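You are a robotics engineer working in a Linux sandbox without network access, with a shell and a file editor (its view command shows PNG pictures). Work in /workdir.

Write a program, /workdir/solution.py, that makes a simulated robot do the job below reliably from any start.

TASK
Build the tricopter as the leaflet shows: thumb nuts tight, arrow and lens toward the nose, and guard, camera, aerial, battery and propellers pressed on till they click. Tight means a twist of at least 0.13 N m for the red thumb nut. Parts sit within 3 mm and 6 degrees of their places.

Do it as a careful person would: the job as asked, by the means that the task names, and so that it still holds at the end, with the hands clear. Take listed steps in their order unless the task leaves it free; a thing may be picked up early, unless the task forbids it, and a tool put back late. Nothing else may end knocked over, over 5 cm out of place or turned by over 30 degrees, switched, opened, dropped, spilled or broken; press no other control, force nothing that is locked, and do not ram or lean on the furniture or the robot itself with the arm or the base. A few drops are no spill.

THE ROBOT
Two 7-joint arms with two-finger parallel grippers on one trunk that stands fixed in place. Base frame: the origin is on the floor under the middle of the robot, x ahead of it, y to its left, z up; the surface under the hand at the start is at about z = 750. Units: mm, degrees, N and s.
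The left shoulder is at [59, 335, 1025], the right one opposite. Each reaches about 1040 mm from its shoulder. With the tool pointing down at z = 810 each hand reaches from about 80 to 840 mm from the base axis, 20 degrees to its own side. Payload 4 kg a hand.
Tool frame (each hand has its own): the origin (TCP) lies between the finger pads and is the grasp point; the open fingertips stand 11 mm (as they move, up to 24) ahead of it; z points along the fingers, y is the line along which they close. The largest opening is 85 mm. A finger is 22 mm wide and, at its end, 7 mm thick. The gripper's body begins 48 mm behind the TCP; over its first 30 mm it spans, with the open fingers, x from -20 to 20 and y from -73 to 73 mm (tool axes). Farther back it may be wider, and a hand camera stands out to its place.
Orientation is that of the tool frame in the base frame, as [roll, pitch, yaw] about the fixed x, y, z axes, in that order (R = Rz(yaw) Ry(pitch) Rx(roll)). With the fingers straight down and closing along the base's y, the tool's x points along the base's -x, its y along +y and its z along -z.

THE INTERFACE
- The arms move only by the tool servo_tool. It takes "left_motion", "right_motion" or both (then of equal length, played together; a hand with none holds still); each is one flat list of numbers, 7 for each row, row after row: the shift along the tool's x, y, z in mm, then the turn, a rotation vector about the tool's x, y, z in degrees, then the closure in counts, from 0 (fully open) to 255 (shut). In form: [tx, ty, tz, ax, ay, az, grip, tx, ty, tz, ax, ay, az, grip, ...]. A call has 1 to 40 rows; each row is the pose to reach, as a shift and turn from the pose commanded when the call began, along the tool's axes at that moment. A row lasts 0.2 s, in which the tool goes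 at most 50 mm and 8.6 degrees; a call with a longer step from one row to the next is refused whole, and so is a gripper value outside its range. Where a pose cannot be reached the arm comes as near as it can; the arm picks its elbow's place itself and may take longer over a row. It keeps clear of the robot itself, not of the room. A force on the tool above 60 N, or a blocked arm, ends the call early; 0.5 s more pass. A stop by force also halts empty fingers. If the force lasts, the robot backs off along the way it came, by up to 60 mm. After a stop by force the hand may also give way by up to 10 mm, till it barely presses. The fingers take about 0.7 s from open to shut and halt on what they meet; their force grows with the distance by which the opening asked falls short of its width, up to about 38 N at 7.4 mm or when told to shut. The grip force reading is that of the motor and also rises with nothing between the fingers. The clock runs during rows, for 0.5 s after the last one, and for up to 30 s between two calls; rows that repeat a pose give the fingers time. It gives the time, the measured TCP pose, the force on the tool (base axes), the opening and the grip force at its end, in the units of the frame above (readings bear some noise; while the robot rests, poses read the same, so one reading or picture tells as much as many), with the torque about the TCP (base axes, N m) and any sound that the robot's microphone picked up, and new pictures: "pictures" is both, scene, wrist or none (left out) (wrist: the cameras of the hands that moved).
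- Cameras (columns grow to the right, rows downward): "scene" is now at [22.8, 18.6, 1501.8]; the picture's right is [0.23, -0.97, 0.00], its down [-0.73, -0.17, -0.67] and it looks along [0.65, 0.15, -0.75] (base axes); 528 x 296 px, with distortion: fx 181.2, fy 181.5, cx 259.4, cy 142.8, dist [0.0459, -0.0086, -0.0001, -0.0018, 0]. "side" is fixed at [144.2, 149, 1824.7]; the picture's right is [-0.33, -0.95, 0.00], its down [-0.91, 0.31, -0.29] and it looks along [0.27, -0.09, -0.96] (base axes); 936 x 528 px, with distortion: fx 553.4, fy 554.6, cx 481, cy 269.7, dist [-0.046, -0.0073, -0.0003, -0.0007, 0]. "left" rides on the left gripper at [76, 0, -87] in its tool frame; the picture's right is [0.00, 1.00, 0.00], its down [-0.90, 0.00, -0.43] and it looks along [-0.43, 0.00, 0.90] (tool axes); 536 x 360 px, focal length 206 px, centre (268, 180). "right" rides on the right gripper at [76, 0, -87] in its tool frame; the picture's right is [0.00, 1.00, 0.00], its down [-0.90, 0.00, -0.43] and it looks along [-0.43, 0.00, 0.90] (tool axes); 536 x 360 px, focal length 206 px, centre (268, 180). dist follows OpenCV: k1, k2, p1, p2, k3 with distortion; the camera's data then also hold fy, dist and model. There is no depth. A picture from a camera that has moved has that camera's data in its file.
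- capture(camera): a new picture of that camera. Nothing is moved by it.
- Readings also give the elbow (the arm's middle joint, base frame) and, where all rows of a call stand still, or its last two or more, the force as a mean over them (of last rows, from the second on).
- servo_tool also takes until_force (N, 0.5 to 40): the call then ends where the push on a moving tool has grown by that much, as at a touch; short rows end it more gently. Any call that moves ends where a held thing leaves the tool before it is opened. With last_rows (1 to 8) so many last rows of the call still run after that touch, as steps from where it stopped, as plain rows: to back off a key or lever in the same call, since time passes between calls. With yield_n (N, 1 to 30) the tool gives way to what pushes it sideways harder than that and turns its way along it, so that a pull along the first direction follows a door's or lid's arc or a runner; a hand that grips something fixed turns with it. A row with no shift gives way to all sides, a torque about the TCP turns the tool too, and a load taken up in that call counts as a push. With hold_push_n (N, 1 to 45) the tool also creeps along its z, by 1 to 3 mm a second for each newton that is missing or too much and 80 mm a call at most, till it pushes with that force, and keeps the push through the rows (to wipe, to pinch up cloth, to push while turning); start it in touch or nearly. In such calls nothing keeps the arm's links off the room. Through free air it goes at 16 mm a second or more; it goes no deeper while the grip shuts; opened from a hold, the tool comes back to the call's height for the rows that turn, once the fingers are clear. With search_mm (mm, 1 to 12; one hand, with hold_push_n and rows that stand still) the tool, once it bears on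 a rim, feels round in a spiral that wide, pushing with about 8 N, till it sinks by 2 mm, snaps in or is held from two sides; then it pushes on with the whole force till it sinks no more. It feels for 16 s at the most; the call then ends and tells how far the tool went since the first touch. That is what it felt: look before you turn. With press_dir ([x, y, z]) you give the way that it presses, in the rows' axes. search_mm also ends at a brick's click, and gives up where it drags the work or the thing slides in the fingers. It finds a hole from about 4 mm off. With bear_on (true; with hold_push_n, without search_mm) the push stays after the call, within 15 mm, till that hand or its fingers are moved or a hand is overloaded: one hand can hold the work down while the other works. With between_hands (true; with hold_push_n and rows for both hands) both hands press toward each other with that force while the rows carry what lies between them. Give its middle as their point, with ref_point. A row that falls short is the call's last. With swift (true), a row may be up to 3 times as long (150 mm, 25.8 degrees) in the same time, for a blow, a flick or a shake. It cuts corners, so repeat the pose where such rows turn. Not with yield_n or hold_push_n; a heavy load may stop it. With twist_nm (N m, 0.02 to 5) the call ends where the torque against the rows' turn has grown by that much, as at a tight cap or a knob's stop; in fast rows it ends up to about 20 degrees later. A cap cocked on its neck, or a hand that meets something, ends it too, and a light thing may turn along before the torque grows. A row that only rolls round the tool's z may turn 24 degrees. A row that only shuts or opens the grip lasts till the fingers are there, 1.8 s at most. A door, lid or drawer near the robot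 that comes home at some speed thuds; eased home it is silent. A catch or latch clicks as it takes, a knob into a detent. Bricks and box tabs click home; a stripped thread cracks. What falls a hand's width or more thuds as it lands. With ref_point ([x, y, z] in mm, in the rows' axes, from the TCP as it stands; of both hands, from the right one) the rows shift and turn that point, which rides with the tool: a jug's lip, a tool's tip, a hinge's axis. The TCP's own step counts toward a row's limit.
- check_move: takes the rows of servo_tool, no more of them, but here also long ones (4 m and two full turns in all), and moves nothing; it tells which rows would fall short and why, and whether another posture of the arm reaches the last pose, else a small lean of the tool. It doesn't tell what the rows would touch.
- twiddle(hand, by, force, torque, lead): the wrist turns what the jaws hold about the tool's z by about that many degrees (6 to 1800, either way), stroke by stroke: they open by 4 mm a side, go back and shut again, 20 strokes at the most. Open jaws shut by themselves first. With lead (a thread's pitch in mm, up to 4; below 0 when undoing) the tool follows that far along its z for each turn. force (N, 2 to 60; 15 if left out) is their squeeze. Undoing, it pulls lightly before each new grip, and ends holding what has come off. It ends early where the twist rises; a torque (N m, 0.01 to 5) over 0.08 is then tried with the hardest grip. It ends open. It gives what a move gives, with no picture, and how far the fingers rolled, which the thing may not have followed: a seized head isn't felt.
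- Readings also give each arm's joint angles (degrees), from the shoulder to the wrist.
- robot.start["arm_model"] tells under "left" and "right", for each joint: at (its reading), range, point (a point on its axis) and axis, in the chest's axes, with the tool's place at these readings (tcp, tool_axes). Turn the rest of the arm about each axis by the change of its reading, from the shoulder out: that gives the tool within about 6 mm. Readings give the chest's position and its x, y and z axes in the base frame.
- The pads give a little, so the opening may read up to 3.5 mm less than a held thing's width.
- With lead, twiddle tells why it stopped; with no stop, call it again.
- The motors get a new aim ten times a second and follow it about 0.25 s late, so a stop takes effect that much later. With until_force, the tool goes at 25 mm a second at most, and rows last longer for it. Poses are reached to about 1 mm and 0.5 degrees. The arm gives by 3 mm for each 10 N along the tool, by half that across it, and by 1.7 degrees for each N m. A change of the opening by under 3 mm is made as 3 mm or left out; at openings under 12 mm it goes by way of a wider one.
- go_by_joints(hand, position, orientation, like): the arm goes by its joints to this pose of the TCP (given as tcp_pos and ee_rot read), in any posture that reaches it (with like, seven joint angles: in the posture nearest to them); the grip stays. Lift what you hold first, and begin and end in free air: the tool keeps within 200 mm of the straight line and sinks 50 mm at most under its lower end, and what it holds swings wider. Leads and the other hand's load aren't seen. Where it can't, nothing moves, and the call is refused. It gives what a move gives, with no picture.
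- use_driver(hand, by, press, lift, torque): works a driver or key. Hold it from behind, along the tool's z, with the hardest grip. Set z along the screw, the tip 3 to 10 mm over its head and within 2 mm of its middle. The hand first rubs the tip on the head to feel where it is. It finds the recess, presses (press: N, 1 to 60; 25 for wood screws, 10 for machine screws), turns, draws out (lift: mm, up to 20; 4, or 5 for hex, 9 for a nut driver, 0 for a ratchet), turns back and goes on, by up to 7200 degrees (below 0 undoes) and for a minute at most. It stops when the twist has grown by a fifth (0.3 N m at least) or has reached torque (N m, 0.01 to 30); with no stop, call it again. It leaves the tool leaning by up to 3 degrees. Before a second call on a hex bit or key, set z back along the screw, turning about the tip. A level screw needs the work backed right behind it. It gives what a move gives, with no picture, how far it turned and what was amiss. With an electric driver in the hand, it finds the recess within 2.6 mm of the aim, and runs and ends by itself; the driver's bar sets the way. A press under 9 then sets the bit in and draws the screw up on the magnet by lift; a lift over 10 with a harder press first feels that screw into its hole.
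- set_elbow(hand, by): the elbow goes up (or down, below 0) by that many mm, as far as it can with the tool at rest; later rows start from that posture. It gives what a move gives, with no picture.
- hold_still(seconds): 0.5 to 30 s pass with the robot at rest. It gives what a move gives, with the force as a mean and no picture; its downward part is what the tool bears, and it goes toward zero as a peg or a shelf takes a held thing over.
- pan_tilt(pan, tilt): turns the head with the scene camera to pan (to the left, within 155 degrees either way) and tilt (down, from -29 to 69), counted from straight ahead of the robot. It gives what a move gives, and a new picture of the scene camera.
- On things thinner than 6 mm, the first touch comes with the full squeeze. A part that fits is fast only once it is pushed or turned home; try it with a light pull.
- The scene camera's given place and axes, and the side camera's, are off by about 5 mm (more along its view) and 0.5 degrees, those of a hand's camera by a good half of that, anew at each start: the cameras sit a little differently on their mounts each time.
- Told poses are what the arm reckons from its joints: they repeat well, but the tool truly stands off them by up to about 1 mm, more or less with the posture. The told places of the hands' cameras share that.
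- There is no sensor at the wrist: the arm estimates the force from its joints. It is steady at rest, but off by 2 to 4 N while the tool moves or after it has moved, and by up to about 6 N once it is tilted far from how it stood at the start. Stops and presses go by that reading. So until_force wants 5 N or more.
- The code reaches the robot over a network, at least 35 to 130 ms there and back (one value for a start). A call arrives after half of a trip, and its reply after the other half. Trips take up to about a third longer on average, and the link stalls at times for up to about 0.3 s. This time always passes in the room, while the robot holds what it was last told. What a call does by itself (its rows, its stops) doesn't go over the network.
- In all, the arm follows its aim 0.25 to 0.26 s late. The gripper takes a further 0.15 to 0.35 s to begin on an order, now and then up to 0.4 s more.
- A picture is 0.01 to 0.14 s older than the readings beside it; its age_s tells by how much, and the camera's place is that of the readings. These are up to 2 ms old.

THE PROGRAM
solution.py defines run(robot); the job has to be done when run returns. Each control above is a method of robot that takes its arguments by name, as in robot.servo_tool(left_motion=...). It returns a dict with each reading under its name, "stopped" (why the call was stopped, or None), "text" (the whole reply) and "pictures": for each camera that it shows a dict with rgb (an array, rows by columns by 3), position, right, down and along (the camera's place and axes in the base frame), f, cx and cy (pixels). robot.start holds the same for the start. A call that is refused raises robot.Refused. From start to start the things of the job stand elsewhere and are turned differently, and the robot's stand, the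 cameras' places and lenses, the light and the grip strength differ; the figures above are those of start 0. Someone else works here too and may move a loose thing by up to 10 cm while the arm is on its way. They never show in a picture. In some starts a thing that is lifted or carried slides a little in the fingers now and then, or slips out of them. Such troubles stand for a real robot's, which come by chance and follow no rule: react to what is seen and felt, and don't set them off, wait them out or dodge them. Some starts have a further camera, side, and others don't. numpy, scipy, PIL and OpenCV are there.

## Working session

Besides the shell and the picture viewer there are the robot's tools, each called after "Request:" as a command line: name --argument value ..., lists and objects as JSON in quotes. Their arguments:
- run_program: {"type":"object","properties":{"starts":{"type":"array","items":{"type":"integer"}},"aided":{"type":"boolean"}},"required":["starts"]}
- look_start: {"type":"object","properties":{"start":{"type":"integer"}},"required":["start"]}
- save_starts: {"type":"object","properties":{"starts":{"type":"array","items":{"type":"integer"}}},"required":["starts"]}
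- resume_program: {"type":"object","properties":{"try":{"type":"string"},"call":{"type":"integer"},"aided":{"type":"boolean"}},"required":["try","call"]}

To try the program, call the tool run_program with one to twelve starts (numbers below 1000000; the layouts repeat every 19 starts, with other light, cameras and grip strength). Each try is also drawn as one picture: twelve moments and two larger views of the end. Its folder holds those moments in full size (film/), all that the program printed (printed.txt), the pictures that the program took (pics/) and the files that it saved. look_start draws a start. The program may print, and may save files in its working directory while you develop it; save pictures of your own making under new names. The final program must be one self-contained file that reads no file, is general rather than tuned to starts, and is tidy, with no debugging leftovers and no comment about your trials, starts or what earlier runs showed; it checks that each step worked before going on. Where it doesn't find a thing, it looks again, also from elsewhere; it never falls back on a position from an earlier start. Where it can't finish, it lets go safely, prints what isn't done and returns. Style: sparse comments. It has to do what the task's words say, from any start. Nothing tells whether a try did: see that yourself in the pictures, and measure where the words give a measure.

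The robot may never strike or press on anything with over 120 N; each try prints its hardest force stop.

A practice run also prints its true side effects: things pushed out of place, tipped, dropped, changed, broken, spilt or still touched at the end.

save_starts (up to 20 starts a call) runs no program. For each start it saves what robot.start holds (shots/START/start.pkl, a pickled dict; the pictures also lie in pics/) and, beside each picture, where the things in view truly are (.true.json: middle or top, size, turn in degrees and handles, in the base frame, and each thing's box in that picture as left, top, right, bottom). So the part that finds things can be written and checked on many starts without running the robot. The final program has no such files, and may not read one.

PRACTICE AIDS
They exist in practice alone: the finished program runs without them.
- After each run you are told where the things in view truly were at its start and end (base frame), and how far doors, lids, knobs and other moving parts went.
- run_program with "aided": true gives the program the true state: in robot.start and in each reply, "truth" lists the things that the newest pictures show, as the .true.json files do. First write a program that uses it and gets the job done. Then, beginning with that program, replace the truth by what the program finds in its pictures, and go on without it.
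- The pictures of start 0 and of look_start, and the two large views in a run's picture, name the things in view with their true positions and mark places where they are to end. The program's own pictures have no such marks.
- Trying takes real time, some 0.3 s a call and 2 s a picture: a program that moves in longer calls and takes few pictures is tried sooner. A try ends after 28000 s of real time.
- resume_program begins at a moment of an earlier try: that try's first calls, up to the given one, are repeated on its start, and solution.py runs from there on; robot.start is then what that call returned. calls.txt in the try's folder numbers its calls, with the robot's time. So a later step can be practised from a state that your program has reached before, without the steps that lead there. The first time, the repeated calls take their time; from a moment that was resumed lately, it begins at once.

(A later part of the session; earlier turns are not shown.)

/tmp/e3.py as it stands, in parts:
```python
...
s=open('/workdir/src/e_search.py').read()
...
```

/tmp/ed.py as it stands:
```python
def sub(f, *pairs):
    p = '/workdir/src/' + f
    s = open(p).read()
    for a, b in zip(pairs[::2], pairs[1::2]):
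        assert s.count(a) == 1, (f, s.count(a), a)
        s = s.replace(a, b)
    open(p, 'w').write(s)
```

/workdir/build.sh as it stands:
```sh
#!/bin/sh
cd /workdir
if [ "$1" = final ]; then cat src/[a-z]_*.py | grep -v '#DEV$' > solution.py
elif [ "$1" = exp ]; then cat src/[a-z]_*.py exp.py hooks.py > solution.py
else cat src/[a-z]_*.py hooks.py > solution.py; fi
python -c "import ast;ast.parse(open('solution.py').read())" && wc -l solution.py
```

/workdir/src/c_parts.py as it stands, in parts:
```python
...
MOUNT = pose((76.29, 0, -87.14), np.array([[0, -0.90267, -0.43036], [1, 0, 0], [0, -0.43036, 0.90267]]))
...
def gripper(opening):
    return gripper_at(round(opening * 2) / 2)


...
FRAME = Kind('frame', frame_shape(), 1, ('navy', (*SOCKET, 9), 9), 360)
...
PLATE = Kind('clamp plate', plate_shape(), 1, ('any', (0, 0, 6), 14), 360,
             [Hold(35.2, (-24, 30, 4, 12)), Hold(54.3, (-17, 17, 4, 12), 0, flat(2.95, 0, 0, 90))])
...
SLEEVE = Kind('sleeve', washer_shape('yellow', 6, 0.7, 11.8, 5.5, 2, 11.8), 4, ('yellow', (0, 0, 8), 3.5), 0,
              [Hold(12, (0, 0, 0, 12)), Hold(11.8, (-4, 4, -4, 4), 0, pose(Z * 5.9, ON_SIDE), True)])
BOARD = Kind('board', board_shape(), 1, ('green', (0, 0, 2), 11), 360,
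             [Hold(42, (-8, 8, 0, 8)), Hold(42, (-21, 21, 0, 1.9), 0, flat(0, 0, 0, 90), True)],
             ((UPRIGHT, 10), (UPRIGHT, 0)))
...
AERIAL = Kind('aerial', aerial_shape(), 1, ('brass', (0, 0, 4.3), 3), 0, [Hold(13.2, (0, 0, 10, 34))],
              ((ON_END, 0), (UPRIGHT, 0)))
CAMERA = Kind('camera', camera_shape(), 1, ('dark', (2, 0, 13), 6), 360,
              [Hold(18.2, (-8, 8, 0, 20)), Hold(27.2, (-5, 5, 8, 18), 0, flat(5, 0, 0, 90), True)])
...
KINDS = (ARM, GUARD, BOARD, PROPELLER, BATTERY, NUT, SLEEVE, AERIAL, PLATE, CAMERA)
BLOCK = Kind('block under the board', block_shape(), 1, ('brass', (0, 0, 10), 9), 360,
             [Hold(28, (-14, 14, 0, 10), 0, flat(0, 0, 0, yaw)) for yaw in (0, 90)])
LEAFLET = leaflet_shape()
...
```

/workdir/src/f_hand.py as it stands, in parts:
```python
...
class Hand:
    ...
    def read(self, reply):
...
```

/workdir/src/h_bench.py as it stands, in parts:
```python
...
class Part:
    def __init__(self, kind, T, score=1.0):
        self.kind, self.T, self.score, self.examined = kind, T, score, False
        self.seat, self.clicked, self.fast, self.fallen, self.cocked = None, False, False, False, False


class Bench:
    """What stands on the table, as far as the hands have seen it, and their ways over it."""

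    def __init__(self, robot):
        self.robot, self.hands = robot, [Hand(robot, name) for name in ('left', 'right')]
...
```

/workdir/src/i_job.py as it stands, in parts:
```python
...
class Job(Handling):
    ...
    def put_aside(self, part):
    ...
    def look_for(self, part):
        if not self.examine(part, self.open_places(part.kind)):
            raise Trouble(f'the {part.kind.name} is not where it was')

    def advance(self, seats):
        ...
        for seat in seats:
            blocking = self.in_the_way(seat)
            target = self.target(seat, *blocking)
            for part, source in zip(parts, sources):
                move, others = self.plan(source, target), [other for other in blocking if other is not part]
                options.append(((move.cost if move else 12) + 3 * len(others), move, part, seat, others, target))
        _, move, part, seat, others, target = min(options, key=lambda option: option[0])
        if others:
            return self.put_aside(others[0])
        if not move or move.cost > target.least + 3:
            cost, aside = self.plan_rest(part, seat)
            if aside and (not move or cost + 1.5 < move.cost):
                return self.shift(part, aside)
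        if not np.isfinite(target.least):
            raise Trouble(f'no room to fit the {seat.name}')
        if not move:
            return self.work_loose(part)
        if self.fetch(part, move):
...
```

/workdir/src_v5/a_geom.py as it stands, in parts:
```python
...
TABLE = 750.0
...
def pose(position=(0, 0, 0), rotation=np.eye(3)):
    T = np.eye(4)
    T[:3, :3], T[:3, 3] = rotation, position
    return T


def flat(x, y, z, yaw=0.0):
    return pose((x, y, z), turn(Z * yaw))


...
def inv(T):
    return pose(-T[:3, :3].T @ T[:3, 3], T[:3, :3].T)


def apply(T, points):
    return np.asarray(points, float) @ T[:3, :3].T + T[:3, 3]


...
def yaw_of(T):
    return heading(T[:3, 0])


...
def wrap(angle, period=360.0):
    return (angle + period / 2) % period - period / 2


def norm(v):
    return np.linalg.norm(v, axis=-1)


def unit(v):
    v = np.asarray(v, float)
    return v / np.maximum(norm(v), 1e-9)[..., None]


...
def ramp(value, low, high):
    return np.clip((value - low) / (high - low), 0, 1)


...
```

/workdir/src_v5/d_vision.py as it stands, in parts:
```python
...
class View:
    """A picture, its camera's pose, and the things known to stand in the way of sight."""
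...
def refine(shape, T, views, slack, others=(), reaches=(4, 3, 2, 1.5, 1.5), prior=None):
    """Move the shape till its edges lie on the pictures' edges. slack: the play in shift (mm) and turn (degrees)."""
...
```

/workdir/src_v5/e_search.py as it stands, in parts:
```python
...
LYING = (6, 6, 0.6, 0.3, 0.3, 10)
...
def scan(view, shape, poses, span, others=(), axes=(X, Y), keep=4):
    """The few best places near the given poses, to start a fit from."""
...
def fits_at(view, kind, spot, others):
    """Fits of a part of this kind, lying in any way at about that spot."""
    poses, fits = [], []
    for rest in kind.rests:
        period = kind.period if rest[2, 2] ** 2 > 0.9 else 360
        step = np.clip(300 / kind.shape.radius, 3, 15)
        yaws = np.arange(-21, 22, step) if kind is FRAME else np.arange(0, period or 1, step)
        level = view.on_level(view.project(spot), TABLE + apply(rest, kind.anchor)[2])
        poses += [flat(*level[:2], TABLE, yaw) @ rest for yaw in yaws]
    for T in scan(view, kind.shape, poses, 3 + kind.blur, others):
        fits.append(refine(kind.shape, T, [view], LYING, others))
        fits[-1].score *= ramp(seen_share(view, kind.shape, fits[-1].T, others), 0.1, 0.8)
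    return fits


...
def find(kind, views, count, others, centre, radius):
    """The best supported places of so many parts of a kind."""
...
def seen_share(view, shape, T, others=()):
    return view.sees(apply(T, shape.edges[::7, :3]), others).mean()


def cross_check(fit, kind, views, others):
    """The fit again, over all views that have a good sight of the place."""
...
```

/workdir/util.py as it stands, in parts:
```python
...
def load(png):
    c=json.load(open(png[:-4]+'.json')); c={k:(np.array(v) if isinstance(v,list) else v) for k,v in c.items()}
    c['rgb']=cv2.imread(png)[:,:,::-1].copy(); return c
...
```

```bash
cd /workdir && cat src/d_vision.py; sed -n '/^class Kind/,/^def /p' src/c_parts.py; grep -n "CAMERA" src/*.py | cut -c1-170
```

```text
# ---------------------------------------------------------------- seeing

def hue_of(rgb):
    r, g, b = np.moveaxis(rgb, -1, 0)
    return np.degrees(np.arctan2(np.sqrt(3) * (g - b), 2 * r - g - b))


def likeness(rgb, ink, ceiling):
    """How well colours (1 is the table's grey) match an ink, from 0 to 1; a channel at the ceiling may be brighter."""
    name = INKS[ink]
    top, low = rgb.max(-1), rgb.min(-1)
    if name in HUES:
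        centre, width = HUES[name]
        off = np.minimum(*(abs(wrap(hue_of(c) - centre)) for c in (rgb, np.where(rgb > ceiling, 1.4 * rgb, rgb))))
        return ramp(off, 1.7 * width, 0.8 * width) * ramp((top - low) / (top + 0.08), 0.1, 0.28)
    if name == 'dark':
        return ramp(top, 0.85, 0.55)
    pale = ramp((top - low) / (top + 0.08), 0.35, 0.2)
    return pale * {'light': ramp(low, 0.7, 1.2), 'table': ramp(low, 0.25, 0.5), 'any': 1}[name]


class View:
    """A picture, its camera's pose, and the things known to stand in the way of sight."""

    def __init__(self, rgb, camera, lens, blockers=()):
        self.camera, self.lens, self.blockers = camera, lens, list(blockers)
        self.rgb = np.float32(rgb)
        lower = self.rgb[:self.rgb.shape[0] * 2 // 3:3, ::3].reshape(-1, 3)
        pale = lower[(np.ptp(lower, axis=1) < 0.25 * lower.max(1)) & (lower.min(1) > 50) & (lower.max(1) < 245)]
        grey = np.median(pale / pale.mean(1)[:, None], axis=0) * np.median(pale.mean(1)) if len(pale) > 200 else 128
        self.rgb, self.ceiling = np.float32(self.rgb / grey), 248 / grey
        self.size = np.array(rgb.shape[1::-1])
        self.cache = {}

    @property
    def eye(self):
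        return self.camera[:3, 3]

    def project(self, points):
        p = (points - self.eye) @ self.camera[:3, :3]
        return p[..., :2] / np.maximum(p[..., 2:], 1.0) * self.lens[0] + self.lens[1:]

    def on_level(self, pixels, z):
        pixels = np.asarray(pixels, float)
        ray = np.concatenate([(pixels - self.lens[1:]) / self.lens[0], np.ones_like(pixels[..., :1])], -1)
        ray = ray @ self.camera[:3, :3].T
        return self.eye + ray * (z - self.eye[2]) / np.minimum(ray[..., 2:], -1e-3)

    def sample(self, pixels):
        return cv2.remap(self.rgb, np.float32(pixels), None, cv2.INTER_CUBIC, borderMode=cv2.BORDER_REPLICATE)

    def spread(self, image, points):
        """An image's values at a grid of points in the room; 0 outside the picture."""
        return cv2.remap(np.float32(image), np.float32(self.project(points)), None, cv2.INTER_LINEAR)

    def sees(self, points, others=(), border=3):
        pixels = self.project(points)
        seen = ((pixels > border) & (pixels < self.size - 1 - border)).all(1)
        for shape, T, margin in self.blockers + list(others):
            if seen.any():
                seen[seen] = ~shape.hides(T, points[seen], self.eye, margin)
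        return seen

    def mask(self, others=()):
        """1 where nothing known is in the way."""
        mask = np.ones(self.rgb.shape[:2], np.uint8)
        for shape, T, _ in self.blockers + list(others):
            for solid in shape.solids:
                pixels = np.clip(self.project(apply(T, solid)), -4000, 4000)
                cv2.fillConvexPoly(mask, cv2.convexHull(np.int32(np.rint(pixels))), 0)
        return cv2.erode(mask, np.ones((5, 5)))

    def ink_map(self, ink):
        if ink not in self.cache:
            self.cache[ink] = np.float16(likeness(cv2.GaussianBlur(self.rgb, (0, 0), 0.6), ink, self.ceiling))
        return self.cache[ink]

    def edge_maps(self):
        if 'edges' not in self.cache:
            smooth = np.sqrt(np.maximum(cv2.GaussianBlur(self.rgb, (0, 0), 0.7), 0) + 0.05)
            gx, gy = (cv2.Sobel(smooth, cv2.CV_32F, *d, scale=1 / 8) for d in ((1, 0), (0, 1)))
            maps = []
            for a in np.arange(8) * np.pi / 8:
                across, along = (norm(gx * np.cos(b) + gy * np.sin(b)) for b in (a, a + np.pi / 2))
                strength = np.float32(ramp(across - along, 0.008, 0.05))
                maps.append(cv2.GaussianBlur(cv2.dilate(strength, np.ones((2, 2))), (5, 5), 0.9))
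            self.cache['edges'] = np.float16(maps)
        return self.cache['edges']


def outline_in(view, shape, T, others=(), most=1000):
    """The shape's edge points that the view shows: points, pixels, outward normals and inks."""
    e, R = shape.edges, T[:3, :3]
    points = apply(T, e[:, :3])
    along, face1, face2, out = (e[:, k:k + 3] @ R.T for k in (3, 6, 9, 12))
    sight = unit(view.eye - points)
    side = unit(np.cross(along, sight)) * e[:, 16:17]
    points, out = points + side, out + side
    front1, front2 = (face1 * sight).sum(1) > 0, (face2 * sight).sum(1) > 0
    marked = (face1 == face2).all(1)
    crease = front1 & front2 & ~marked
    keep = np.where(e[:, 16] != 0, abs((along * sight).sum(1)) < 0.97,
                    (front1 != front2) | (marked & ((face1 * sight).sum(1) > 0.3)) | (crease & (e[:, 17] > 0)))
    keep[keep] = np.arange(keep.sum()) % (1 + keep.sum() // most) == 0
    keep[keep] = view.sees(points[keep], [*others, (shape, T, -0.25)])
    points, along, out = points[keep], along[keep], out[keep]
    pixels = view.project(points)
    normal = unit(view.project(points + 0.1 * along) - pixels)[:, ::-1] * [1, -1]
    normal *= np.where(((view.project(points + 0.1 * out) - pixels) * normal).sum(1) < 0, -1, 1)[:, None]
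    inks = np.where(crease[keep], INKS.index('any'), e[keep, 15]).astype(int)
    return points, pixels, normal, inks


def find_edges(view, pixels, normal, inks, reach):
    """For each point, the offset along its normal to the best fitting edge in the picture, and that edge's merit."""
    steps = np.arange(-np.ceil(reach) - 2, np.ceil(reach) + 2.1, 0.5)
    line = pixels[:, None] + normal[:, None] * steps[:, None]
    aside = (normal[:, ::-1] * [0.6, -0.6])[:, None]
    profile = np.maximum((view.sample(line - aside) + view.sample(line + aside)) / 2, 0)
    slope = norm(profile[:, 2:] - profile[:, :-2])
    before, here, after = slope[:, 1:-3], slope[:, 2:-2], slope[:, 3:-1]
    inner, outer = profile[:, :-6], profile[:, 6:]
    level = (inner.mean(-1) + outer.mean(-1)) / 2 + 0.15
    merit = ramp(here / level, 0.05, 0.3) * (0.7 + 0.3 * ramp(here / level, 0.3, 1.2))
    for ink in np.unique(inks):
        rows = inks == ink
        if INKS[ink] in HUES:
            glare = 0.5 * ramp(inner[rows].min(-1), 1.2, 1.5) * (inner[rows].mean(-1) > outer[rows].mean(-1))
            merit[rows] *= ((0.1 + 0.9 * np.maximum(likeness(inner[rows], ink, view.ceiling), glare))
                            * (1 - 0.7 * likeness(outer[rows], ink, np.inf)))
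        elif INKS[ink] != 'any':
            rise = (outer[rows].mean(-1) - inner[rows].mean(-1)) / level[rows]
            merit[rows] *= ramp(rise if INKS[ink] == 'dark' else -rise, 0.0, 0.25)
    merit *= (here >= before) & (here > after)
    offset = steps[3:-3] + 0.25 * np.clip((before - after) / np.minimum(before - 2 * here + after, -1e-6), -1, 1)
    best = (merit * np.exp(-0.5 * (offset / reach) ** 2)).argmax(1)
    rows = np.arange(len(pixels))
    return offset[rows, best], merit[rows, best]


def paint_in(view, shape, T, others=()):
    points = apply(T, shape.paint[:, :3])
    keep = ((shape.paint[:, 3:6] @ T[:3, :3].T) * unit(view.eye - points)).sum(1) > 0.2
    keep[keep] = view.sees(points[keep], [*others, (shape, T, -0.25)])
    return points[keep], shape.paint[keep, 6].astype(int)


class Fit:
    def __init__(self, T, edges=0.0, colour=0.0, count=0, spread=None):
        self.T, self.edges, self.colour, self.count = T, edges, colour, count
        self.spread = np.full(6, 99.0) if spread is None else spread
        self.score = edges * (0.4 + 0.6 * colour) * min(1.0, count / 20)


def edge_terms(view, shape, T, others, reach):
    """The shape's edge points in the view, the pixels each moves by per mm, its offset from an edge, and the merit."""
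    points, pixels, normal, inks = outline_in(view, shape, T, others)
    if not len(points):
        return points, points, np.zeros(0), np.zeros(0)
    gain = np.stack([((view.project(points + 0.01 * a) - pixels) * normal).sum(1) / 0.01 for a in (X, Y, Z)], 1)
    return points, gain, *find_edges(view, pixels, normal, inks, reach)


def levers(points, gain, pivot):
    return np.c_[gain, np.radians(np.cross(points - pivot, gain))]


def drift_of(T, prior):
    return np.r_[T[:3, 3] - prior[:3, 3], turn_of(T[:3, :3] @ prior[:3, :3].T)]


def nudged(T, step):
    return pose(T[:3, 3] + step[:3], turn(step[3:]) @ T[:3, :3])


def toward(T, fit):
    """T moved toward a fit, by as much as that is to be trusted."""
    return nudged(T, drift_of(fit.T, T) * 0.85 * ramp(fit.edges * min(1.0, fit.count / 40), 0.3, 0.8))


def robust_step(terms, slack, drift, reach):
    """The step that best closes the offsets, its spread, and the share of the points that then lie on an edge."""
    J, offset, merit = map(np.concatenate, zip(*terms))
    stiffness, step = np.diag(1 / np.asarray(slack, float) ** 2), np.zeros(len(slack))
    for width in (reach, reach / 2, reach / 3, reach / 3):
        weight = merit / (1 + ((offset - J @ step) / width) ** 2) ** 2
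        firmness = J.T @ (J * weight[:, None]) + stiffness
        step = np.linalg.solve(firmness, J.T @ (weight * offset) - stiffness @ drift)
    hits = ramp(merit, 0.05, 0.4) * ramp(abs(offset - J @ step), 1.3, 0.6)
    return step, np.sqrt(np.diag(np.linalg.inv(firmness))), hits


def refine(shape, T, views, slack, others=(), reaches=(4, 3, 2, 1.5, 1.5), prior=None):
    """Move the shape till its edges lie on the pictures' edges. slack: the play in shift (mm) and turn (degrees)."""
    prior = T if prior is None else prior
    for reach in reaches:
        terms = [edge_terms(view, shape, T, others, reach) for view in views]
        terms = [(levers(points, gain, T[:3, 3]), offset, merit) for points, gain, offset, merit in terms]
        step, spread, hits = robust_step(terms, slack, drift_of(T, prior), reach)
        if not len(hits):
            return Fit(T)
        T = nudged(T, step)
    colours = []
    for view in views:
        points, inks = paint_in(view, shape, T, others)
        colours += [lookup(view.ink_map(ink), view.project(points[inks == ink])).mean() for ink in np.unique(inks)]
    return Fit(T, hits.mean(), np.mean(colours or [1.0]), len(hits), spread)
class Kind:
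    """A sort of part. spot: the ink, place and size of the patch that it is found by; period: the turn after
    which it looks the same (0 if round); rests: the ways it lies, each with the height that it lies at."""

    def __init__(self, name, shape, count, spot, period, holds=(), rests=((UPRIGHT, 0),)):
        self.name, self.shape, self.count, self.period, self.holds = name, shape, count, period, holds
        self.ink, self.anchor, self.blur = INKS.index(spot[0]), np.array(spot[1], float), spot[2]
        self.turns = np.array([flat(0, 0, 0, yaw) for yaw in range(0, 360, period or 15)])
        self.rests = []
        for rotation, height in rests:
            x, y, _ = rotation @ self.anchor
            self.rests.append(pose((-x, -y, height - (shape.corners @ rotation[2]).min()), rotation))
        self.table_rests = [rest for rest, (_, height) in zip(self.rests, rests) if not height]


FRAME = Kind('frame', frame_shape(), 1, ('navy', (*SOCKET, 9), 9), 360)
ARM = Kind('motor arm', arm_shape(), 3, ('red', (69.6, 0, 14), 5), 360,
           [Hold(16, (42, 88, 0, 11), 63), Hold(14.4, (59, 80, -6, 6), 70, pose(Z * 7.2, ON_SIDE), True)])
PLATE = Kind('clamp plate', plate_shape(), 1, ('any', (0, 0, 6), 14), 360,
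             [Hold(35.2, (-24, 30, 4, 12)), Hold(54.3, (-17, 17, 4, 12), 0, flat(2.95, 0, 0, 90))])
NUT = Kind('thumb nut', washer_shape('red', 11.25, 5, 14.8, 7, 2.3, 15.5), 3, ('red', (0, 0, 12), 6), 0,
           [Hold(22.5, (0, 0, 4, 15)), Hold(15.5, (-5, 5, -5, 5), 0, pose(Z * 7.75, ON_SIDE), True)])
SLEEVE = Kind('sleeve', washer_shape('yellow', 6, 0.7, 11.8, 5.5, 2, 11.8), 4, ('yellow', (0, 0, 8), 3.5), 0,
              [Hold(12, (0, 0, 0, 12)), Hold(11.8, (-4, 4, -4, 4), 0, pose(Z * 5.9, ON_SIDE), True)])
BOARD = Kind('board', board_shape(), 1, ('green', (0, 0, 2), 11), 360,
             [Hold(42, (-8, 8, 0, 8)), Hold(42, (-21, 21, 0, 1.9), 0, flat(0, 0, 0, 90), True)],
             ((UPRIGHT, 10), (UPRIGHT, 0)))
GUARD = Kind('guard', guard_shape(), 1, ('orange', (0, 0, 17), 12), 90, [Hold(45.1, (-22, 22, 10.5, 18))])
AERIAL = Kind('aerial', aerial_shape(), 1, ('brass', (0, 0, 4.3), 3), 0, [Hold(13.2, (0, 0, 10, 34))],
              ((ON_END, 0), (UPRIGHT, 0)))
CAMERA = Kind('camera', camera_shape(), 1, ('dark', (2, 0, 13), 6), 360,
              [Hold(18.2, (-8, 8, 0, 20)), Hold(27.2, (-5, 5, 8, 18), 0, flat(5, 0, 0, 90), True)])
BATTERY = Kind('battery', battery_shape(), 1, ('blue', (0, 0, 15), 8), 180,
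               [Hold(27.8, (-22, 22, 0, 19)), Hold(47.7, (-12, 12, 1, 17), 0, flat(0, 0, 0, 90), True)])
PROPELLER = Kind('propeller', propeller_shape(), 3, ('lime', (0, 0, 8), 14), 180,
                 [Hold(12.8, (0, 0, 0, 12.5)), Hold(14, (-4, 4, -4, 4), 0, pose(Z * 7, ON_SIDE), True)])
KINDS = (ARM, GUARD, BOARD, PROPELLER, BATTERY, NUT, SLEEVE, AERIAL, PLATE, CAMERA)
BLOCK = Kind('block under the board', block_shape(), 1, ('brass', (0, 0, 10), 9), 360,
             [Hold(28, (-14, 14, 0, 10), 0, flat(0, 0, 0, yaw)) for yaw in (0, 90)])
LEAFLET = leaflet_shape()

# A part's place on the frame; entry: how far above it the part first meets its pins; click: whether it is pressed on.
Seat = collections.namedtuple('Seat', 'name kind T entry click', defaults=(False,))
SIDES = dict(zip(('left', 'right', 'tail'), ARM_HEADINGS))
STEPS = ([Seat(f'{side} motor arm', ARM, flat(0, 0, 0, yaw), 18) for side, yaw in SIDES.items()],
         [Seat('clamp plate', PLATE, flat(0, 0, 11.5), 10)],
         [Seat(f'{side} thumb nut', NUT, flat(0, 0, 15.6, yaw) @ flat(STUD, 0, 0), 5) for side, yaw in SIDES.items()],
         [Seat(f'sleeve {k}', SLEEVE, flat(x, y, 3.5), 23) for k, (x, y) in enumerate(PINS, 1)],
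         [Seat('board', BOARD, flat(58, 0, 15.6), 11)],
         [Seat('guard', GUARD, flat(58, 0, 17.5), 9, True)],
         [Seat('aerial', AERIAL, flat(*POST, 3.5), 8, True)],
         [Seat('camera', CAMERA, flat(*SOCKET, 3.5), 6.5, True)],
         [Seat('battery', BATTERY, flat(2.95, 0, 15.4), 9, True)],
         [Seat(f'{side} propeller', PROPELLER, flat(0, 0, 28, yaw) @ flat(MOTOR, 0, 0), 9, True)
          for side, yaw in SIDES.items()])
src/c_parts.py:279:CAMERA = Kind('camera', camera_shape(), 1, ('dark', (2, 0, 13), 6), 360,
src/c_parts.py:285:KINDS = (ARM, GUARD, BOARD, PROPELLER, BATTERY, NUT, SLEEVE, AERIAL, PLATE, CAMERA)
src/c_parts.py:300:         [Seat('camera', CAMERA, flat(*SOCKET, 3.5), 6.5, True)],
src/i_job.py:446:            if (kind in (PLATE, BOARD, CAMERA) or part.score < 0.5) and not part.examined:
```

```bash
cd /workdir && ls runs/027_start56/pics | sed -n 1,40p | tr '\n' ' '; ls runs/027_start56/*.pkl | head -5; ls runs/*/ex_*.pkl | wc -l; head -30 t29.py; cat util.py | head -40
```

```text
000_left.json 000_left.png 000_right.json 000_right.png 000_scene.json 000_scene.png 000_side.json 000_side.png 002_left.json 002_left.png 004_left.json 004_left.png 005_left.json 005_left.png 008_right.json 008_right.png 010_right.json 010_right.png 011_right.json 011_right.png 013_right.json 013_right.png 015_right.json 015_right.png 018_right.json 018_right.png 022_left.json 022_left.png 024_left.json 024_left.png 027_left.json 027_left.png 028_left.json 028_left.png 032_left.json 032_left.png 033_left.json 033_left.png 039_left.json 039_left.png runs/027_start56/ex_39.pkl
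runs/027_start56/ex_464.pkl
runs/027_start56/state_1009.6_0_0.pkl
runs/027_start56/state_1038.4_0_0.pkl
runs/027_start56/state_1067.0_0_0.pkl
110
import re,glob,sys,collections,numpy as np
np.set_printoptions(precision=1,suppress=True,linewidth=160)
R=collections.defaultdict(list)
for f in sorted(sum((glob.glob(f'runs/{r}*/log.txt') for r in sys.argv[1:]),[])):
    L=open(f).read().split('\n');k=None
    for i,l in enumerate(L):
        m=re.search(r'\] fetch (.*?) (left|right) cost',l)
        if m:k=m[1]
        m=re.search(r' hold ([\d.]+) (\d+) \[(.*?)\] free ([\d.]+) \[(.*?)\]',l)
        if m:
            R[k].append((float(m[4])-float(m[1]),float(m[1]),int(m[2]),np.array(m[5].split(),float),'SLID' in L[i+1],f.split('/')[1],l.split()[0]))
for k,v in R.items():
    d=np.array([x[0] for x in v]);print(k,len(v),'gain pct',np.percentile(d,[50,90,97]).round(2).tolist(),'n',np.percentile([x[2] for x in v],[5,50]))
    for x in sorted(v,key=lambda x:-x[0]):
        if x[0]>0.065: print('    %.2f firm %.2f n %d'%x[:3],x[3],'SLID'*x[4],x[5],x[6])
import numpy as np, cv2, json, pickle
def load(png):
    c=json.load(open(png[:-4]+'.json')); c={k:(np.array(v) if isinstance(v,list) else v) for k,v in c.items()}
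    c['rgb']=cv2.imread(png)[:,:,::-1].copy(); return c
def ray(c,u,v):
    K=np.array([[c['f'],0,c['cx']],[0,c.get('fy',c['f']),c['cy']],[0,0,1.]])
    x,y=cv2.undistortPoints(np.array([[[u,v]]],float),K,np.array(c.get('dist',np.zeros(5)),float))[0,0]
    return c['along']+x*c['right']+y*c['down']
def hit(c,u,v,z):
    d=ray(c,u,v); return c['position']+d*(z-c['position'][2])/d[2]
def proj(c,P):
    P=np.asarray(P,float); d=P-c['position']
    z=d@c['along']; x=d@c['right']/z; y=d@c['down']/z
    if 'dist' in c:
        k1,k2,p1,p2,k3=c['dist']; r2=x*x+y*y; s=1+k1*r2+k2*r2*r2
        x,y=x*s+2*p1*x*y+p2*(r2+2*x*x),y*s+p1*(r2+2*y*y)+2*p2*x*y
    return np.stack([c['cx']+c['f']*x,c['cy']+c.get('fy',c['f'])*y],-1)
def tri(obs):
    A=np.zeros((3,3));b=np.zeros(3)
    for c,u,v in obs:
        d=ray(c,u,v);d/=np.linalg.norm(d);M=np.eye(3)-np.outer(d,d);A+=M;b+=M@c['position']
    return np.linalg.solve(A,b)
import glob
from scipy.spatial.transform import Rotation as Rot
from scipy.optimize import least_squares
def loadlog(d):
    log=json.load(open(d+'/log.json')); fs=[f for f in sorted(glob.glob(d+'/pics/*.png')) if not f.split('/')[-1].startswith('000')]
    assert len(fs)==len(log),(len(fs),len(log))
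    for l,f in zip(log,fs):
        l.update(load(f)); l['file']=f; l['p']=np.array(l['p']); l['R']=np.array(l['R'])
    return log
def axes(c): return np.stack([c['right'],c['down'],c['along']],1)
def corrected(c,x):
    A=axes(c); U,_,V=np.linalg.svd(A); A=U@V; B=A@Rot.from_rotvec(x[3:6],degrees=True).as_matrix()
    d=dict(c); d['position']=c['position']+A@x[:3]; d['right'],d['down'],d['along']=B.T
    if len(x)>6: d['f']=c['f']+x[6]; d['cx']=c['cx']+x[7]; d['cy']=c['cy']+x[8]
    return d
def rect(c,o,z,half,res,yaw=0):
    a=np.arange(half[0],-half[0],-res);b=np.arange(half[1],-half[1],-res)
    X,Y=np.meshgrid(a,b,indexing='ij');cs,sn=np.cos(np.radians(yaw)),np.sin(np.radians(yaw))
```

```bash
cd /workdir && cat > t30.py <<'EOF'
import sys, glob, json, pickle, os
src=''.join(l for f in sorted(glob.glob('src/[a-z]_*.py')) for l in open(f) if not l.rstrip().endswith('#DEV'))
exec(src)
np.set_printoptions(legacy='1.25',precision=2,suppress=True,linewidth=200)
KN={k.name:k for k in (FRAME,BLOCK,*KINDS)}
def view_of(png, mounts):
    c=json.load(open(png[:-4]+'.json')); rgb=cv2.imread(png)[:,:,::-1].copy()
    u,_,v=np.linalg.svd(np.c_[c['right'],c['down'],c['along']]); T=pose(c['position'],u@v)@inv(MOUNT)
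    return View(rgb,T@mounts['right' in os.path.basename(png)],np.array([c['f'],c['cx']-.5,c['cy']-.5]),[(gripper(85),T,2.0)])
old=fits_at
def new(view, kind, spot, others):
    fits=old(view,kind,spot,others)
    if fits:
        best=max(fits,key=lambda f:f.score)
        for yaw in (90,180,270):
            fits.append(refine(kind.shape,best.T@flat(0,0,0,yaw),[view],LYING,others))
            fits[-1].score*=ramp(seen_share(view,kind.shape,fits[-1].T,others),0.1,0.8)
    return fits
def one(d):
    global fits_at
    sts=sorted((pickle.load(open(f,'rb')) for f in glob.glob(d+'/state_*.pkl')),key=lambda s:s['calls'])
    st=sts[0]; mounts=[h[0] for h in st['hands']]
    pics=[p for p in sorted(glob.glob(d+'/pics/*.png')) if not os.path.basename(p).startswith('000')][:6]
    views=[view_of(p,mounts) for p in pics]
    others=[(FRAME.shape,st['frame'],1.),(LEAFLET,st['leaflet'],1.)]+[(KN[k].shape,T,1.) for k,T,_,_ in st['parts'] if k!='camera']
    ex=next((T for s in sts for k,T,seat,e in s['parts'] if k=='camera' and e['examined']),None)
    out=[]
    for f in (old,new):
        fits_at=f; r=find(CAMERA,views,1,others,np.array([600,0,TABLE]),560)
        out.append('%.2f d%.0f y%d'%(r[0].score,norm(r[0].T[:3,3]-ex[:3,3]),wrap(yaw_of(r[0].T)-yaw_of(ex))) if r and ex is not None else 'none')
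    return d[5:],out
if __name__=='__main__':
    import multiprocessing as mp
    with mp.Pool(4) as p:
        for r in p.imap(one,sorted(glob.glob('runs/027*')+glob.glob('runs/021*'))): print(*r)
EOF
nproc; time python t30.py 2>&1 | tail -30
```

```text
2
021_start37 ['0.63 d341 y90', '0.79 d341 y-1']
021_start38 ['0.85 d1 y-1', '0.85 d1 y-1']
021_start39 ['0.75 d1 y0', '0.75 d1 y0']
021_start40 ['none', 'none']
021_start41 ['0.84 d1 y-1', '0.84 d1 y-1']
021_start42 ['0.81 d1 y0', '0.81 d1 y0']
021_start43 ['0.83 d0 y0', '0.83 d0 y0']
021_start44 ['0.72 d0 y0', '0.72 d0 y0']
021_start45 ['0.86 d0 y0', '0.86 d0 y0']
021_start46 ['0.85 d47 y0', '0.85 d47 y0']
021_start47 ['0.74 d0 y0', '0.74 d0 y0']
021_start8 ['0.89 d47 y0', '0.89 d47 y0']
027_start50 ['0.65 d0 y0', '0.65 d0 y0']
027_start51 ['0.74 d1 y1', '0.74 d1 y1']
027_start52 ['0.72 d0 y0', '0.72 d0 y0']
027_start53 ['0.75 d0 y0', '0.75 d0 y0']
027_start54 ['0.56 d1 y89', '0.56 d1 y89']
027_start55 ['0.68 d1 y0', '0.68 d1 y0']
027_start56 ['0.65 d17 y91', '0.73 d16 y0']
027_start57 ['0.72 d0 y0', '0.72 d0 y0']
027_start58 ['0.81 d1 y0', '0.81 d1 y0']
027_start59 ['0.90 d1 y0', '0.90 d1 y0']
027_start60 ['0.74 d1 y-2', '0.74 d1 y-2']
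027_start61 ['0.88 d1 y0', '0.88 d1 y0']
real	1m38.087s
user	3m7.388s
sys	0m3.722s
```

```bash
cd /workdir && cp -r src src_v6 && cat > /tmp/e1.py <<'EOF'
from ed import sub
sub('e_search.py', '''    """Fits of a part of this kind, lying in any way at about that spot."""
    poses, fits = [], []
''', '''    """Fits of a part of this kind, lying in any way at about that spot."""

    def fit_from(T):
        fit = refine(kind.shape, T, [view], LYING, others)
        fit.score *= ramp(seen_share(view, kind.shape, fit.T, others), 0.1, 0.8)
        return fit

    poses = []
''', '''    for T in scan(view, kind.shape, poses, 3 + kind.blur, others):
        fits.append(refine(kind.shape, T, [view], LYING, others))
        fits[-1].score *= ramp(seen_share(view, kind.shape, fits[-1].T, others), 0.1, 0.8)
    return fits
''', '''    fits = [fit_from(T) for T in scan(view, kind.shape, poses, 3 + kind.blur, others)]
    if fits and kind in (BOARD, CAMERA):
        # These are square but for the arrow and the lens, so each quarter turn gets a fit.
        best = max(fits, key=lambda fit: fit.score)
        fits += [fit_from(best.T @ flat(0, 0, 0, yaw)) for yaw in (90, 180, 270)]
    return fits
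''')
sub('h_bench.py', '''self.fallen, self.cocked = None, False, False, False, False
''', '''self.fallen, self.cocked = None, False, False, False, False

    @property
    def doubtful(self):
        """Whether it wants a look from several sides before it is taken."""
        return not self.examined and (self.kind in (PLATE, BOARD, CAMERA) or self.score < 0.5)
''')
sub('i_job.py', '''            if (kind in (PLATE, BOARD, CAMERA) or part.score < 0.5) and not part.examined:
''', '''            if part.doubtful:
''', '''            return self.put_aside(others[0])
''', '''            return self.look_for(others[0]) if others[0].doubtful else self.put_aside(others[0])
''')
EOF
PYTHONPATH=/workdir python /tmp/e1.py; cat runs/027_start56/pics/032_left.json; echo; sed -n 25,34p runs/027_start56/calls.txt; sed -n '/^def board_shape/,/^def guard/p' src/c_parts.py
```

```text
{"position": [634.6, 202.3, 864.3], "right": [-0.1288, -0.9917, -0.0063], "down": [-0.8959, 0.1136, 0.4295], "along": [-0.4252, 0.061, -0.903], "f": 206.5, "cx": 268.0, "cy": 180.0, "age_s": 0.109}
25 123.2 s servo_tool
26 124.7 s servo_tool
27 126.9 s servo_tool
28 133.6 s servo_tool
29 136.0 s servo_tool
30 139.9 s servo_tool
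31 144.0 s servo_tool
32 146.3 s servo_tool
33 147.5 s servo_tool
34 149.6 s servo_tool
def board_shape():
    s = Shape()
    s.prism(square(0, 0, 42), 0, 1.9, 'green')
    holes = [square(x, y, 4.3) for x in (-16, 16) for y in (-16, 16)]
    arrow = np.array([(-1, -2.25), (7.9, -2.25), (7.9, -6.9), (18.3, 0), (7.9, 6.9), (7.9, 2.25), (-1, 2.25)])
    chip = square(-10, 0, 10)
    for hole in holes:
        s.mark(hole, 1.9, 'dark')
    for y in (15.5, -21):
        s.prism(rectangle(-7.9, 7.9, y, y + 5.5), 1.9, 8, 'light')
    s.mark(chip, 2.7, 'dark')
    s.mark(arrow, 1.9, 'light')
    s.face(rectangle(-20, 20, -14, 14), 1.9, 'green', [arrow, chip])
    s.face(arrow, 1.9, 'light')
    s.skin(lifted(circle(-10, 0, 3, 6), 2.7), Z, 'dark')
    return s.done()


def guard_shape():
```

```bash
cd /workdir && cat > t31.py <<'EOF'
exec(open('t30.py').read().split('old=fits_at')[0])
def one(d):
    sts=sorted((pickle.load(open(f,'rb')) for f in glob.glob(d+'/state_*.pkl')),key=lambda s:s['calls'])
    mounts=[h[0] for h in sts[0]['hands']]; out=[]
    pics=[p for p in sorted(glob.glob(d+'/pics/*.png')) if not os.path.basename(p).startswith('000')]
    for kind in (BOARD,CAMERA,PLATE):
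        hit=next(((s,T) for s in sts for k,T,seat,e in s['parts'] if k==kind.name and e['examined']),None)
        if not hit: continue
        st,T=hit
        others=[(FRAME.shape,st['frame'],1.),(LEAFLET,st['leaflet'],1.)]+[(KN[k].shape,U,1.) for k,U,_,_ in st['parts'] if k!=kind.name and not (kind is BOARD and k==BLOCK.name)]
        spot=np.r_[apply(T,kind.anchor)[:2],TABLE+5]; sel=[]
        for p in pics:
            c=json.load(open(p[:-4]+'.json')); pos=np.array(c['position'])
            u,_,v=np.linalg.svd(np.c_[c['right'],c['down'],c['along']]); tool=pose(pos,u@v)@inv(MOUNT)
            aim=pos+tool[:3,:3]@(160*unit([-0.36,0,1]))
            if norm((aim-spot)[:2])<12 and abs(aim[2]-spot[2])<45: sel.append(p)
        views=[view_of(p,mounts) for p in sel[:3]]
        if not views: out.append(kind.name+' none'); continue
        sc=[]
        for yaw in (0,90,180,270):
            f=refine(kind.shape,T@flat(0,0,0,yaw),views,LYING,others); sc.append(round(cross_check(f,kind,views,others).score,2))
        out.append('%s(%d) %.2f m%.2f'%(kind.name[:5],len(views),sc[0],sc[0]-max(sc[1:])))
    return d[5:],*out
if __name__=='__main__':
    import multiprocessing as mp
    with mp.Pool(2) as p:
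        for r in p.imap(one,sorted(glob.glob('runs/027*')+glob.glob('runs/021*'))): print(*r,sep='  ')
EOF
time python t31.py 2>&1 | tail -30
```

```text
021_start37  board(3) 0.82 m0.43  camer(3) 0.85 m0.30  clamp(3) 0.90 m0.26
021_start38  board(3) 0.78 m0.41  camer(3) 0.85 m0.29  clamp(3) 0.87 m0.30
021_start39  board(3) 0.76 m0.40  camer(3) 0.89 m0.38  clamp(3) 0.91 m0.25
021_start40  board(3) 0.82 m0.43  clamp(3) 0.85 m0.24
021_start41  board(3) 0.84 m0.45  camer(3) 0.94 m0.39  clamp(3) 0.79 m0.26
021_start42  board(3) 0.66 m0.36  camer(3) 0.80 m0.30  clamp(3) 0.87 m0.30
021_start43  board(3) 0.74 m0.38  camer(3) 0.89 m0.33  clamp(3) 0.85 m0.26
021_start44  board(3) 0.78 m0.39  camer(3) 0.88 m0.38  clamp(3) 0.83 m0.24
021_start45  board(3) 0.79 m0.43  camer(3) 0.91 m0.42  clamp(3) 0.87 m0.28
021_start46  board(3) 0.79 m0.43  camer(3) 0.81 m0.26  clamp(2) 0.83 m0.31
021_start47  board(3) 0.77 m0.39  camer(3) 0.86 m0.35  clamp(3) 0.87 m0.29
021_start8  board(3) 0.80 m0.43  camer(3) 0.84 m0.20  clamp(2) 0.90 m0.29
027_start50  board(3) 0.84 m0.44  camer(3) 0.89 m0.39  clamp(3) 0.81 m0.25
027_start51  board(3) 0.84 m0.44  camer(3) 0.88 m0.33  clamp(3) 0.80 m0.22
027_start52  board(3) 0.85 m0.45  camer(3) 0.92 m0.41  clamp(3) 0.92 m0.23
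027_start53  board(3) 0.82 m0.44  camer(3) 0.86 m0.27  clamp(3) 0.86 m0.28
027_start54  board(3) 0.77 m0.41  camer(3) 0.80 m0.34  clamp(3) 0.79 m0.25
027_start55  board(3) 0.76 m0.42  camer(3) 0.76 m0.24  clamp(3) 0.55 m-0.38
027_start56  board(3) 0.82 m0.44  camera none  clamp(3) 0.80 m0.22
027_start57  board(3) 0.65 m0.34  camer(3) 0.61 m0.22  clamp(3) 0.82 m0.29
027_start58  board(3) 0.73 m0.38  camer(3) 0.90 m0.39  clamp(3) 0.88 m0.25
027_start59  board(3) 0.82 m0.43  camer(3) 0.90 m0.31  clamp(3) 0.82 m0.22
027_start60  board(3) 0.80 m0.43  camer(3) 0.86 m0.38  clamp(3) 0.82 m0.27
027_start61  board(3) 0.84 m0.45  camer(3) 0.90 m0.27  clamp(3) 0.86 m0.28
real	0m37.631s
user	1m12.225s
sys	0m0.964s
```

```bash
cd /workdir && grep -n "clamp" runs/027_start55/log.txt | cut -c1-200; sed -n '/^def plate_shape/,/^def washer/p' src/c_parts.py
```

```text
19:[18 74s] stock clamp plate [(0.61, 671.0, 217.0, 750.0, -89)]
78:[76 308s] examine clamp plate 0.55 [-0.4  -7.08 -0.15] -180 0 
80:[76 308s] fetch clamp plate left cost 1.2 tip [0. 0. 5.] at [670.31 209.65 749.68]
81:[77 318s] relocate clamp plate [0.51, 0.9, 0.7] 0.9 moved [-0.22  5.49 -0.08] -179.9 z 749.6
83:[81 339s] examine clamp plate 0.91 [0.25 0.34 0.31] 0 0 
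85:[81 339s] fetch clamp plate left cost 1.2 tip [0. 0. 5.] at [670.34 215.48 749.91]
86:[82 351s] relocate clamp plate [0.86] 0.86 moved [-0.19  0.18 -0.35] -0.0 z 749.56
98:[90 370s]  insert clamp plate err [-0.28 -0.54 -0.41] [-1.8  1.3  3.3]  
99:[90 370s]  done clamp plate err [-0.28 -0.54 -0.41] clicked False tight False
def plate_shape():
    s = Shape()
    s.prism(rectangle(-24.2, 30.1, -17.6, 17.6), 0, 12, 'any', crease=True)
    s.mark(rectangle(-21, 26.9, -14.4, 14.4), 12, 'any')
    for angle in ARM_HEADINGS:
        tab, root = Shape(), 24.2 if angle == 180 else 17.6
        outline = rectangle(root, 46.3, -9, 9)
        tab.prism(outline, 0, 3.9)
        for a, b in zip(outline, outline[1:]):
            tab.wall(a, b, 0, 3.9, 'any', crease=True)
        tab.mark(square(STUD, 0, 5.6), 3.9, 'dark')
        tab.face(rectangle(root, 33, -8, 8), 3.9, 'any')
        s.add(tab, flat(0, 0, 0, angle))
    return s.done()


def washer_shape(ink, radius, z0, z1, foot, bore, mouth):
```

```bash
cd /workdir && cat > /tmp/e2.py <<'EOF'
from ed import sub
sub('e_search.py', '''    if fits and kind in (BOARD, CAMERA):
        # These are square but for the arrow and the lens, so each quarter turn gets a fit.
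''', '''    if fits and kind in NEARLY_SQUARE:
''')
sub('h_bench.py', "(self.kind in (PLATE, BOARD, CAMERA) or self.score < 0.5)", "(self.kind in NEARLY_SQUARE or self.score < 0.5)")
sub('c_parts.py', '''NUT, SLEEVE, AERIAL, PLATE, CAMERA)
''', '''NUT, SLEEVE, AERIAL, PLATE, CAMERA)
NEARLY_SQUARE = (PLATE, BOARD, CAMERA)  # only their tabs, arrow and lens tell the quarter turns apart
''')
EOF
PYTHONPATH=/workdir python /tmp/e2.py
cat > t32.py <<'EOF'
exec(open('t30.py').read().split('old=fits_at')[0])
def one(d):
    sts=sorted((pickle.load(open(f,'rb')) for f in glob.glob(d+'/state_*.pkl')),key=lambda s:s['calls'])
    mounts=[h[0] for h in sts[0]['hands']]; out=[]
    pics=[p for p in sorted(glob.glob(d+'/pics/*.png')) if not os.path.basename(p).startswith('000')]
    for kind in (BOARD,CAMERA,PLATE):
        hit=next(((s,T) for s in sts for k,T,seat,e in s['parts'] if k==kind.name and e['examined']),None)
        if not hit: continue
        st,T=hit
        others=[(FRAME.shape,st['frame'],1.),(LEAFLET,st['leaflet'],1.)]+[(KN[k].shape,U,1.) for k,U,_,_ in st['parts'] if k!=kind.name and not (kind is BOARD and k==BLOCK.name)]
        spot=np.r_[apply(T,kind.anchor)[:2],TABLE+5]; sel=[]
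        for p in pics:
            c=json.load(open(p[:-4]+'.json')); pos=np.array(c['position'])
            u,_,v=np.linalg.svd(np.c_[c['right'],c['down'],c['along']]); tool=pose(pos,u@v)@inv(MOUNT)
            aim=pos+tool[:3,:3]@(160*unit([-0.36,0,1]))
            if norm((aim-spot)[:2])<12 and abs(aim[2]-spot[2])<45: sel.append(p)
        views=[view_of(p,mounts) for p in sel[:3]]
        if not views: continue
        r=find(kind,views,1,others,spot,130)
        out.append('%s %.2f d%.0f y%d'%(kind.name[:5],r[0].score,norm(r[0].T[:3,3]-T[:3,3]),wrap(yaw_of(r[0].T)-yaw_of(T))) if r else 'none')
    return d[5:],*out
if __name__=='__main__':
    import multiprocessing as mp
    with mp.Pool(2) as p:
        for r in p.imap(one,sorted(glob.glob('runs/027*')+glob.glob('runs/021*'))): print(*r,sep='  ')
EOF
time python t32.py 2>&1 | tail -30
```

```text
021_start37  board 0.82 d0 y0  camer 0.86 d0 y0  clamp 0.90 d0 y0
021_start38  board 0.78 d0 y0  camer 0.85 d0 y0  clamp 0.87 d0 y0
021_start39  board 0.76 d0 y0  camer 0.89 d0 y0  clamp 0.91 d0 y0
021_start40  board 0.82 d0 y0  clamp 0.85 d0 y0
021_start41  board 0.84 d0 y0  camer 0.93 d0 y0  clamp 0.79 d0 y0
021_start42  board 0.66 d0 y0  camer 0.80 d0 y0  clamp 0.87 d0 y0
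021_start43  board 0.74 d0 y0  camer 0.89 d0 y0  clamp 0.85 d0 y0
021_start44  board 0.78 d0 y0  camer 0.88 d0 y0  clamp 0.83 d0 y0
021_start45  board 0.79 d0 y0  camer 0.90 d0 y0  clamp 0.87 d0 y0
021_start46  board 0.79 d0 y0  camer 0.82 d0 y0  clamp 0.83 d0 y0
021_start47  board 0.77 d0 y0  camer 0.87 d0 y0  clamp 0.86 d0 y0
021_start8  board 0.80 d0 y0  camer 0.84 d0 y0  clamp 0.91 d0 y0
027_start50  board 0.84 d0 y0  camer 0.88 d0 y0  clamp 0.81 d0 y0
027_start51  board 0.84 d0 y0  camer 0.88 d0 y0  clamp 0.80 d0 y0
027_start52  board 0.85 d0 y0  camer 0.92 d0 y0  clamp 0.93 d0 y0
027_start53  board 0.82 d0 y0  camer 0.86 d0 y0  clamp 0.86 d0 y0
027_start54  board 0.77 d0 y0  camer 0.80 d0 y0  clamp 0.79 d0 y0
027_start55  board 0.76 d0 y0  camer 0.76 d0 y0  clamp 0.93 d6 y-179
027_start56  board 0.82 d0 y0  clamp 0.80 d0 y0
027_start57  board 0.65 d0 y0  camer 0.61 d0 y0  clamp 0.82 d0 y0
027_start58  board 0.73 d0 y0  camer 0.90 d0 y0  clamp 0.89 d0 y0
027_start59  board 0.82 d0 y0  camer 0.90 d0 y0  clamp 0.82 d0 y0
027_start60  board 0.80 d0 y0  camer 0.86 d0 y0  clamp 0.82 d0 y0
027_start61  board 0.84 d0 y0  camer 0.91 d0 y0  clamp 0.86 d0 y0
real	4m12.149s
user	8m5.118s
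sys	0m1.601s
```

```bash
cd /workdir && ./build.sh final && cp solution.py final_v2.py && awk 'length>120' solution.py | wc -l; grep -n "LOG\|SHOW\|open(\|pickle\|CHECKPOINT\|EXAMINED\|SAY\|RESUME\|DEV\|traceback\|truth" solution.py; python -m pyflakes solution.py 2>&1 | head; sed -n 1,40p solution.py; grep -n "#" solution.py | grep -v "# -----" | cut -c1-150
```

```text
2131 solution.py
0
python3.13: No module named pyflakes
import collections
import contextlib
import functools
import itertools

import cv2
import numpy as np
from scipy.spatial import ConvexHull
from scipy.spatial.transform import Rotation

TABLE = 750.0
X, Y, Z = np.eye(3)


# ---------------------------------------------------------------- poses

def turn(vector):
    return Rotation.from_rotvec(np.asarray(vector, float), degrees=True).as_matrix()


def turn_of(rotation):
    return Rotation.from_matrix(rotation[:3, :3]).as_rotvec(degrees=True)


def pose(position=(0, 0, 0), rotation=np.eye(3)):
    T = np.eye(4)
    T[:3, :3], T[:3, 3] = rotation, position
    return T


def flat(x, y, z, yaw=0.0):
    return pose((x, y, z), turn(Z * yaw))


def shifted(T, by):
    return pose(T[:3, 3] + by, T[:3, :3])


def inv(T):
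    return pose(-T[:3, :3].T @ T[:3, 3], T[:3, :3].T)
461:# A way to grip a part: the width, the face (x0, x1, z0, z1) and the best x on it, in a frame whose y is the squeeze.
462:# A spare hold serves only to pick up a part that has fallen over or is hemmed in.
503:NEARLY_SQUARE = (PLATE, BOARD, CAMERA)  # only their tabs, arrow and lens tell the quarter turns apart
508:# A part's place on the frame; entry: how far above it the part first meets its pins; click: whether it is pressed on.
1184:NUT_GRIP = 10.0  # fingertips above a nut's foot, to turn clear of the battery tray
1185:# Room to the side and below, and what it costs to have less.
1629:PITCH, THREAD = 0.8, 2150  # of the studs: mm a turn, and degrees from the tip to the plate
1830:        # How low the hand may follow the nut is judged both by sight and by where the nut bears.
1880:        # The battery is held by one end, so it also gets a press on its middle.
```

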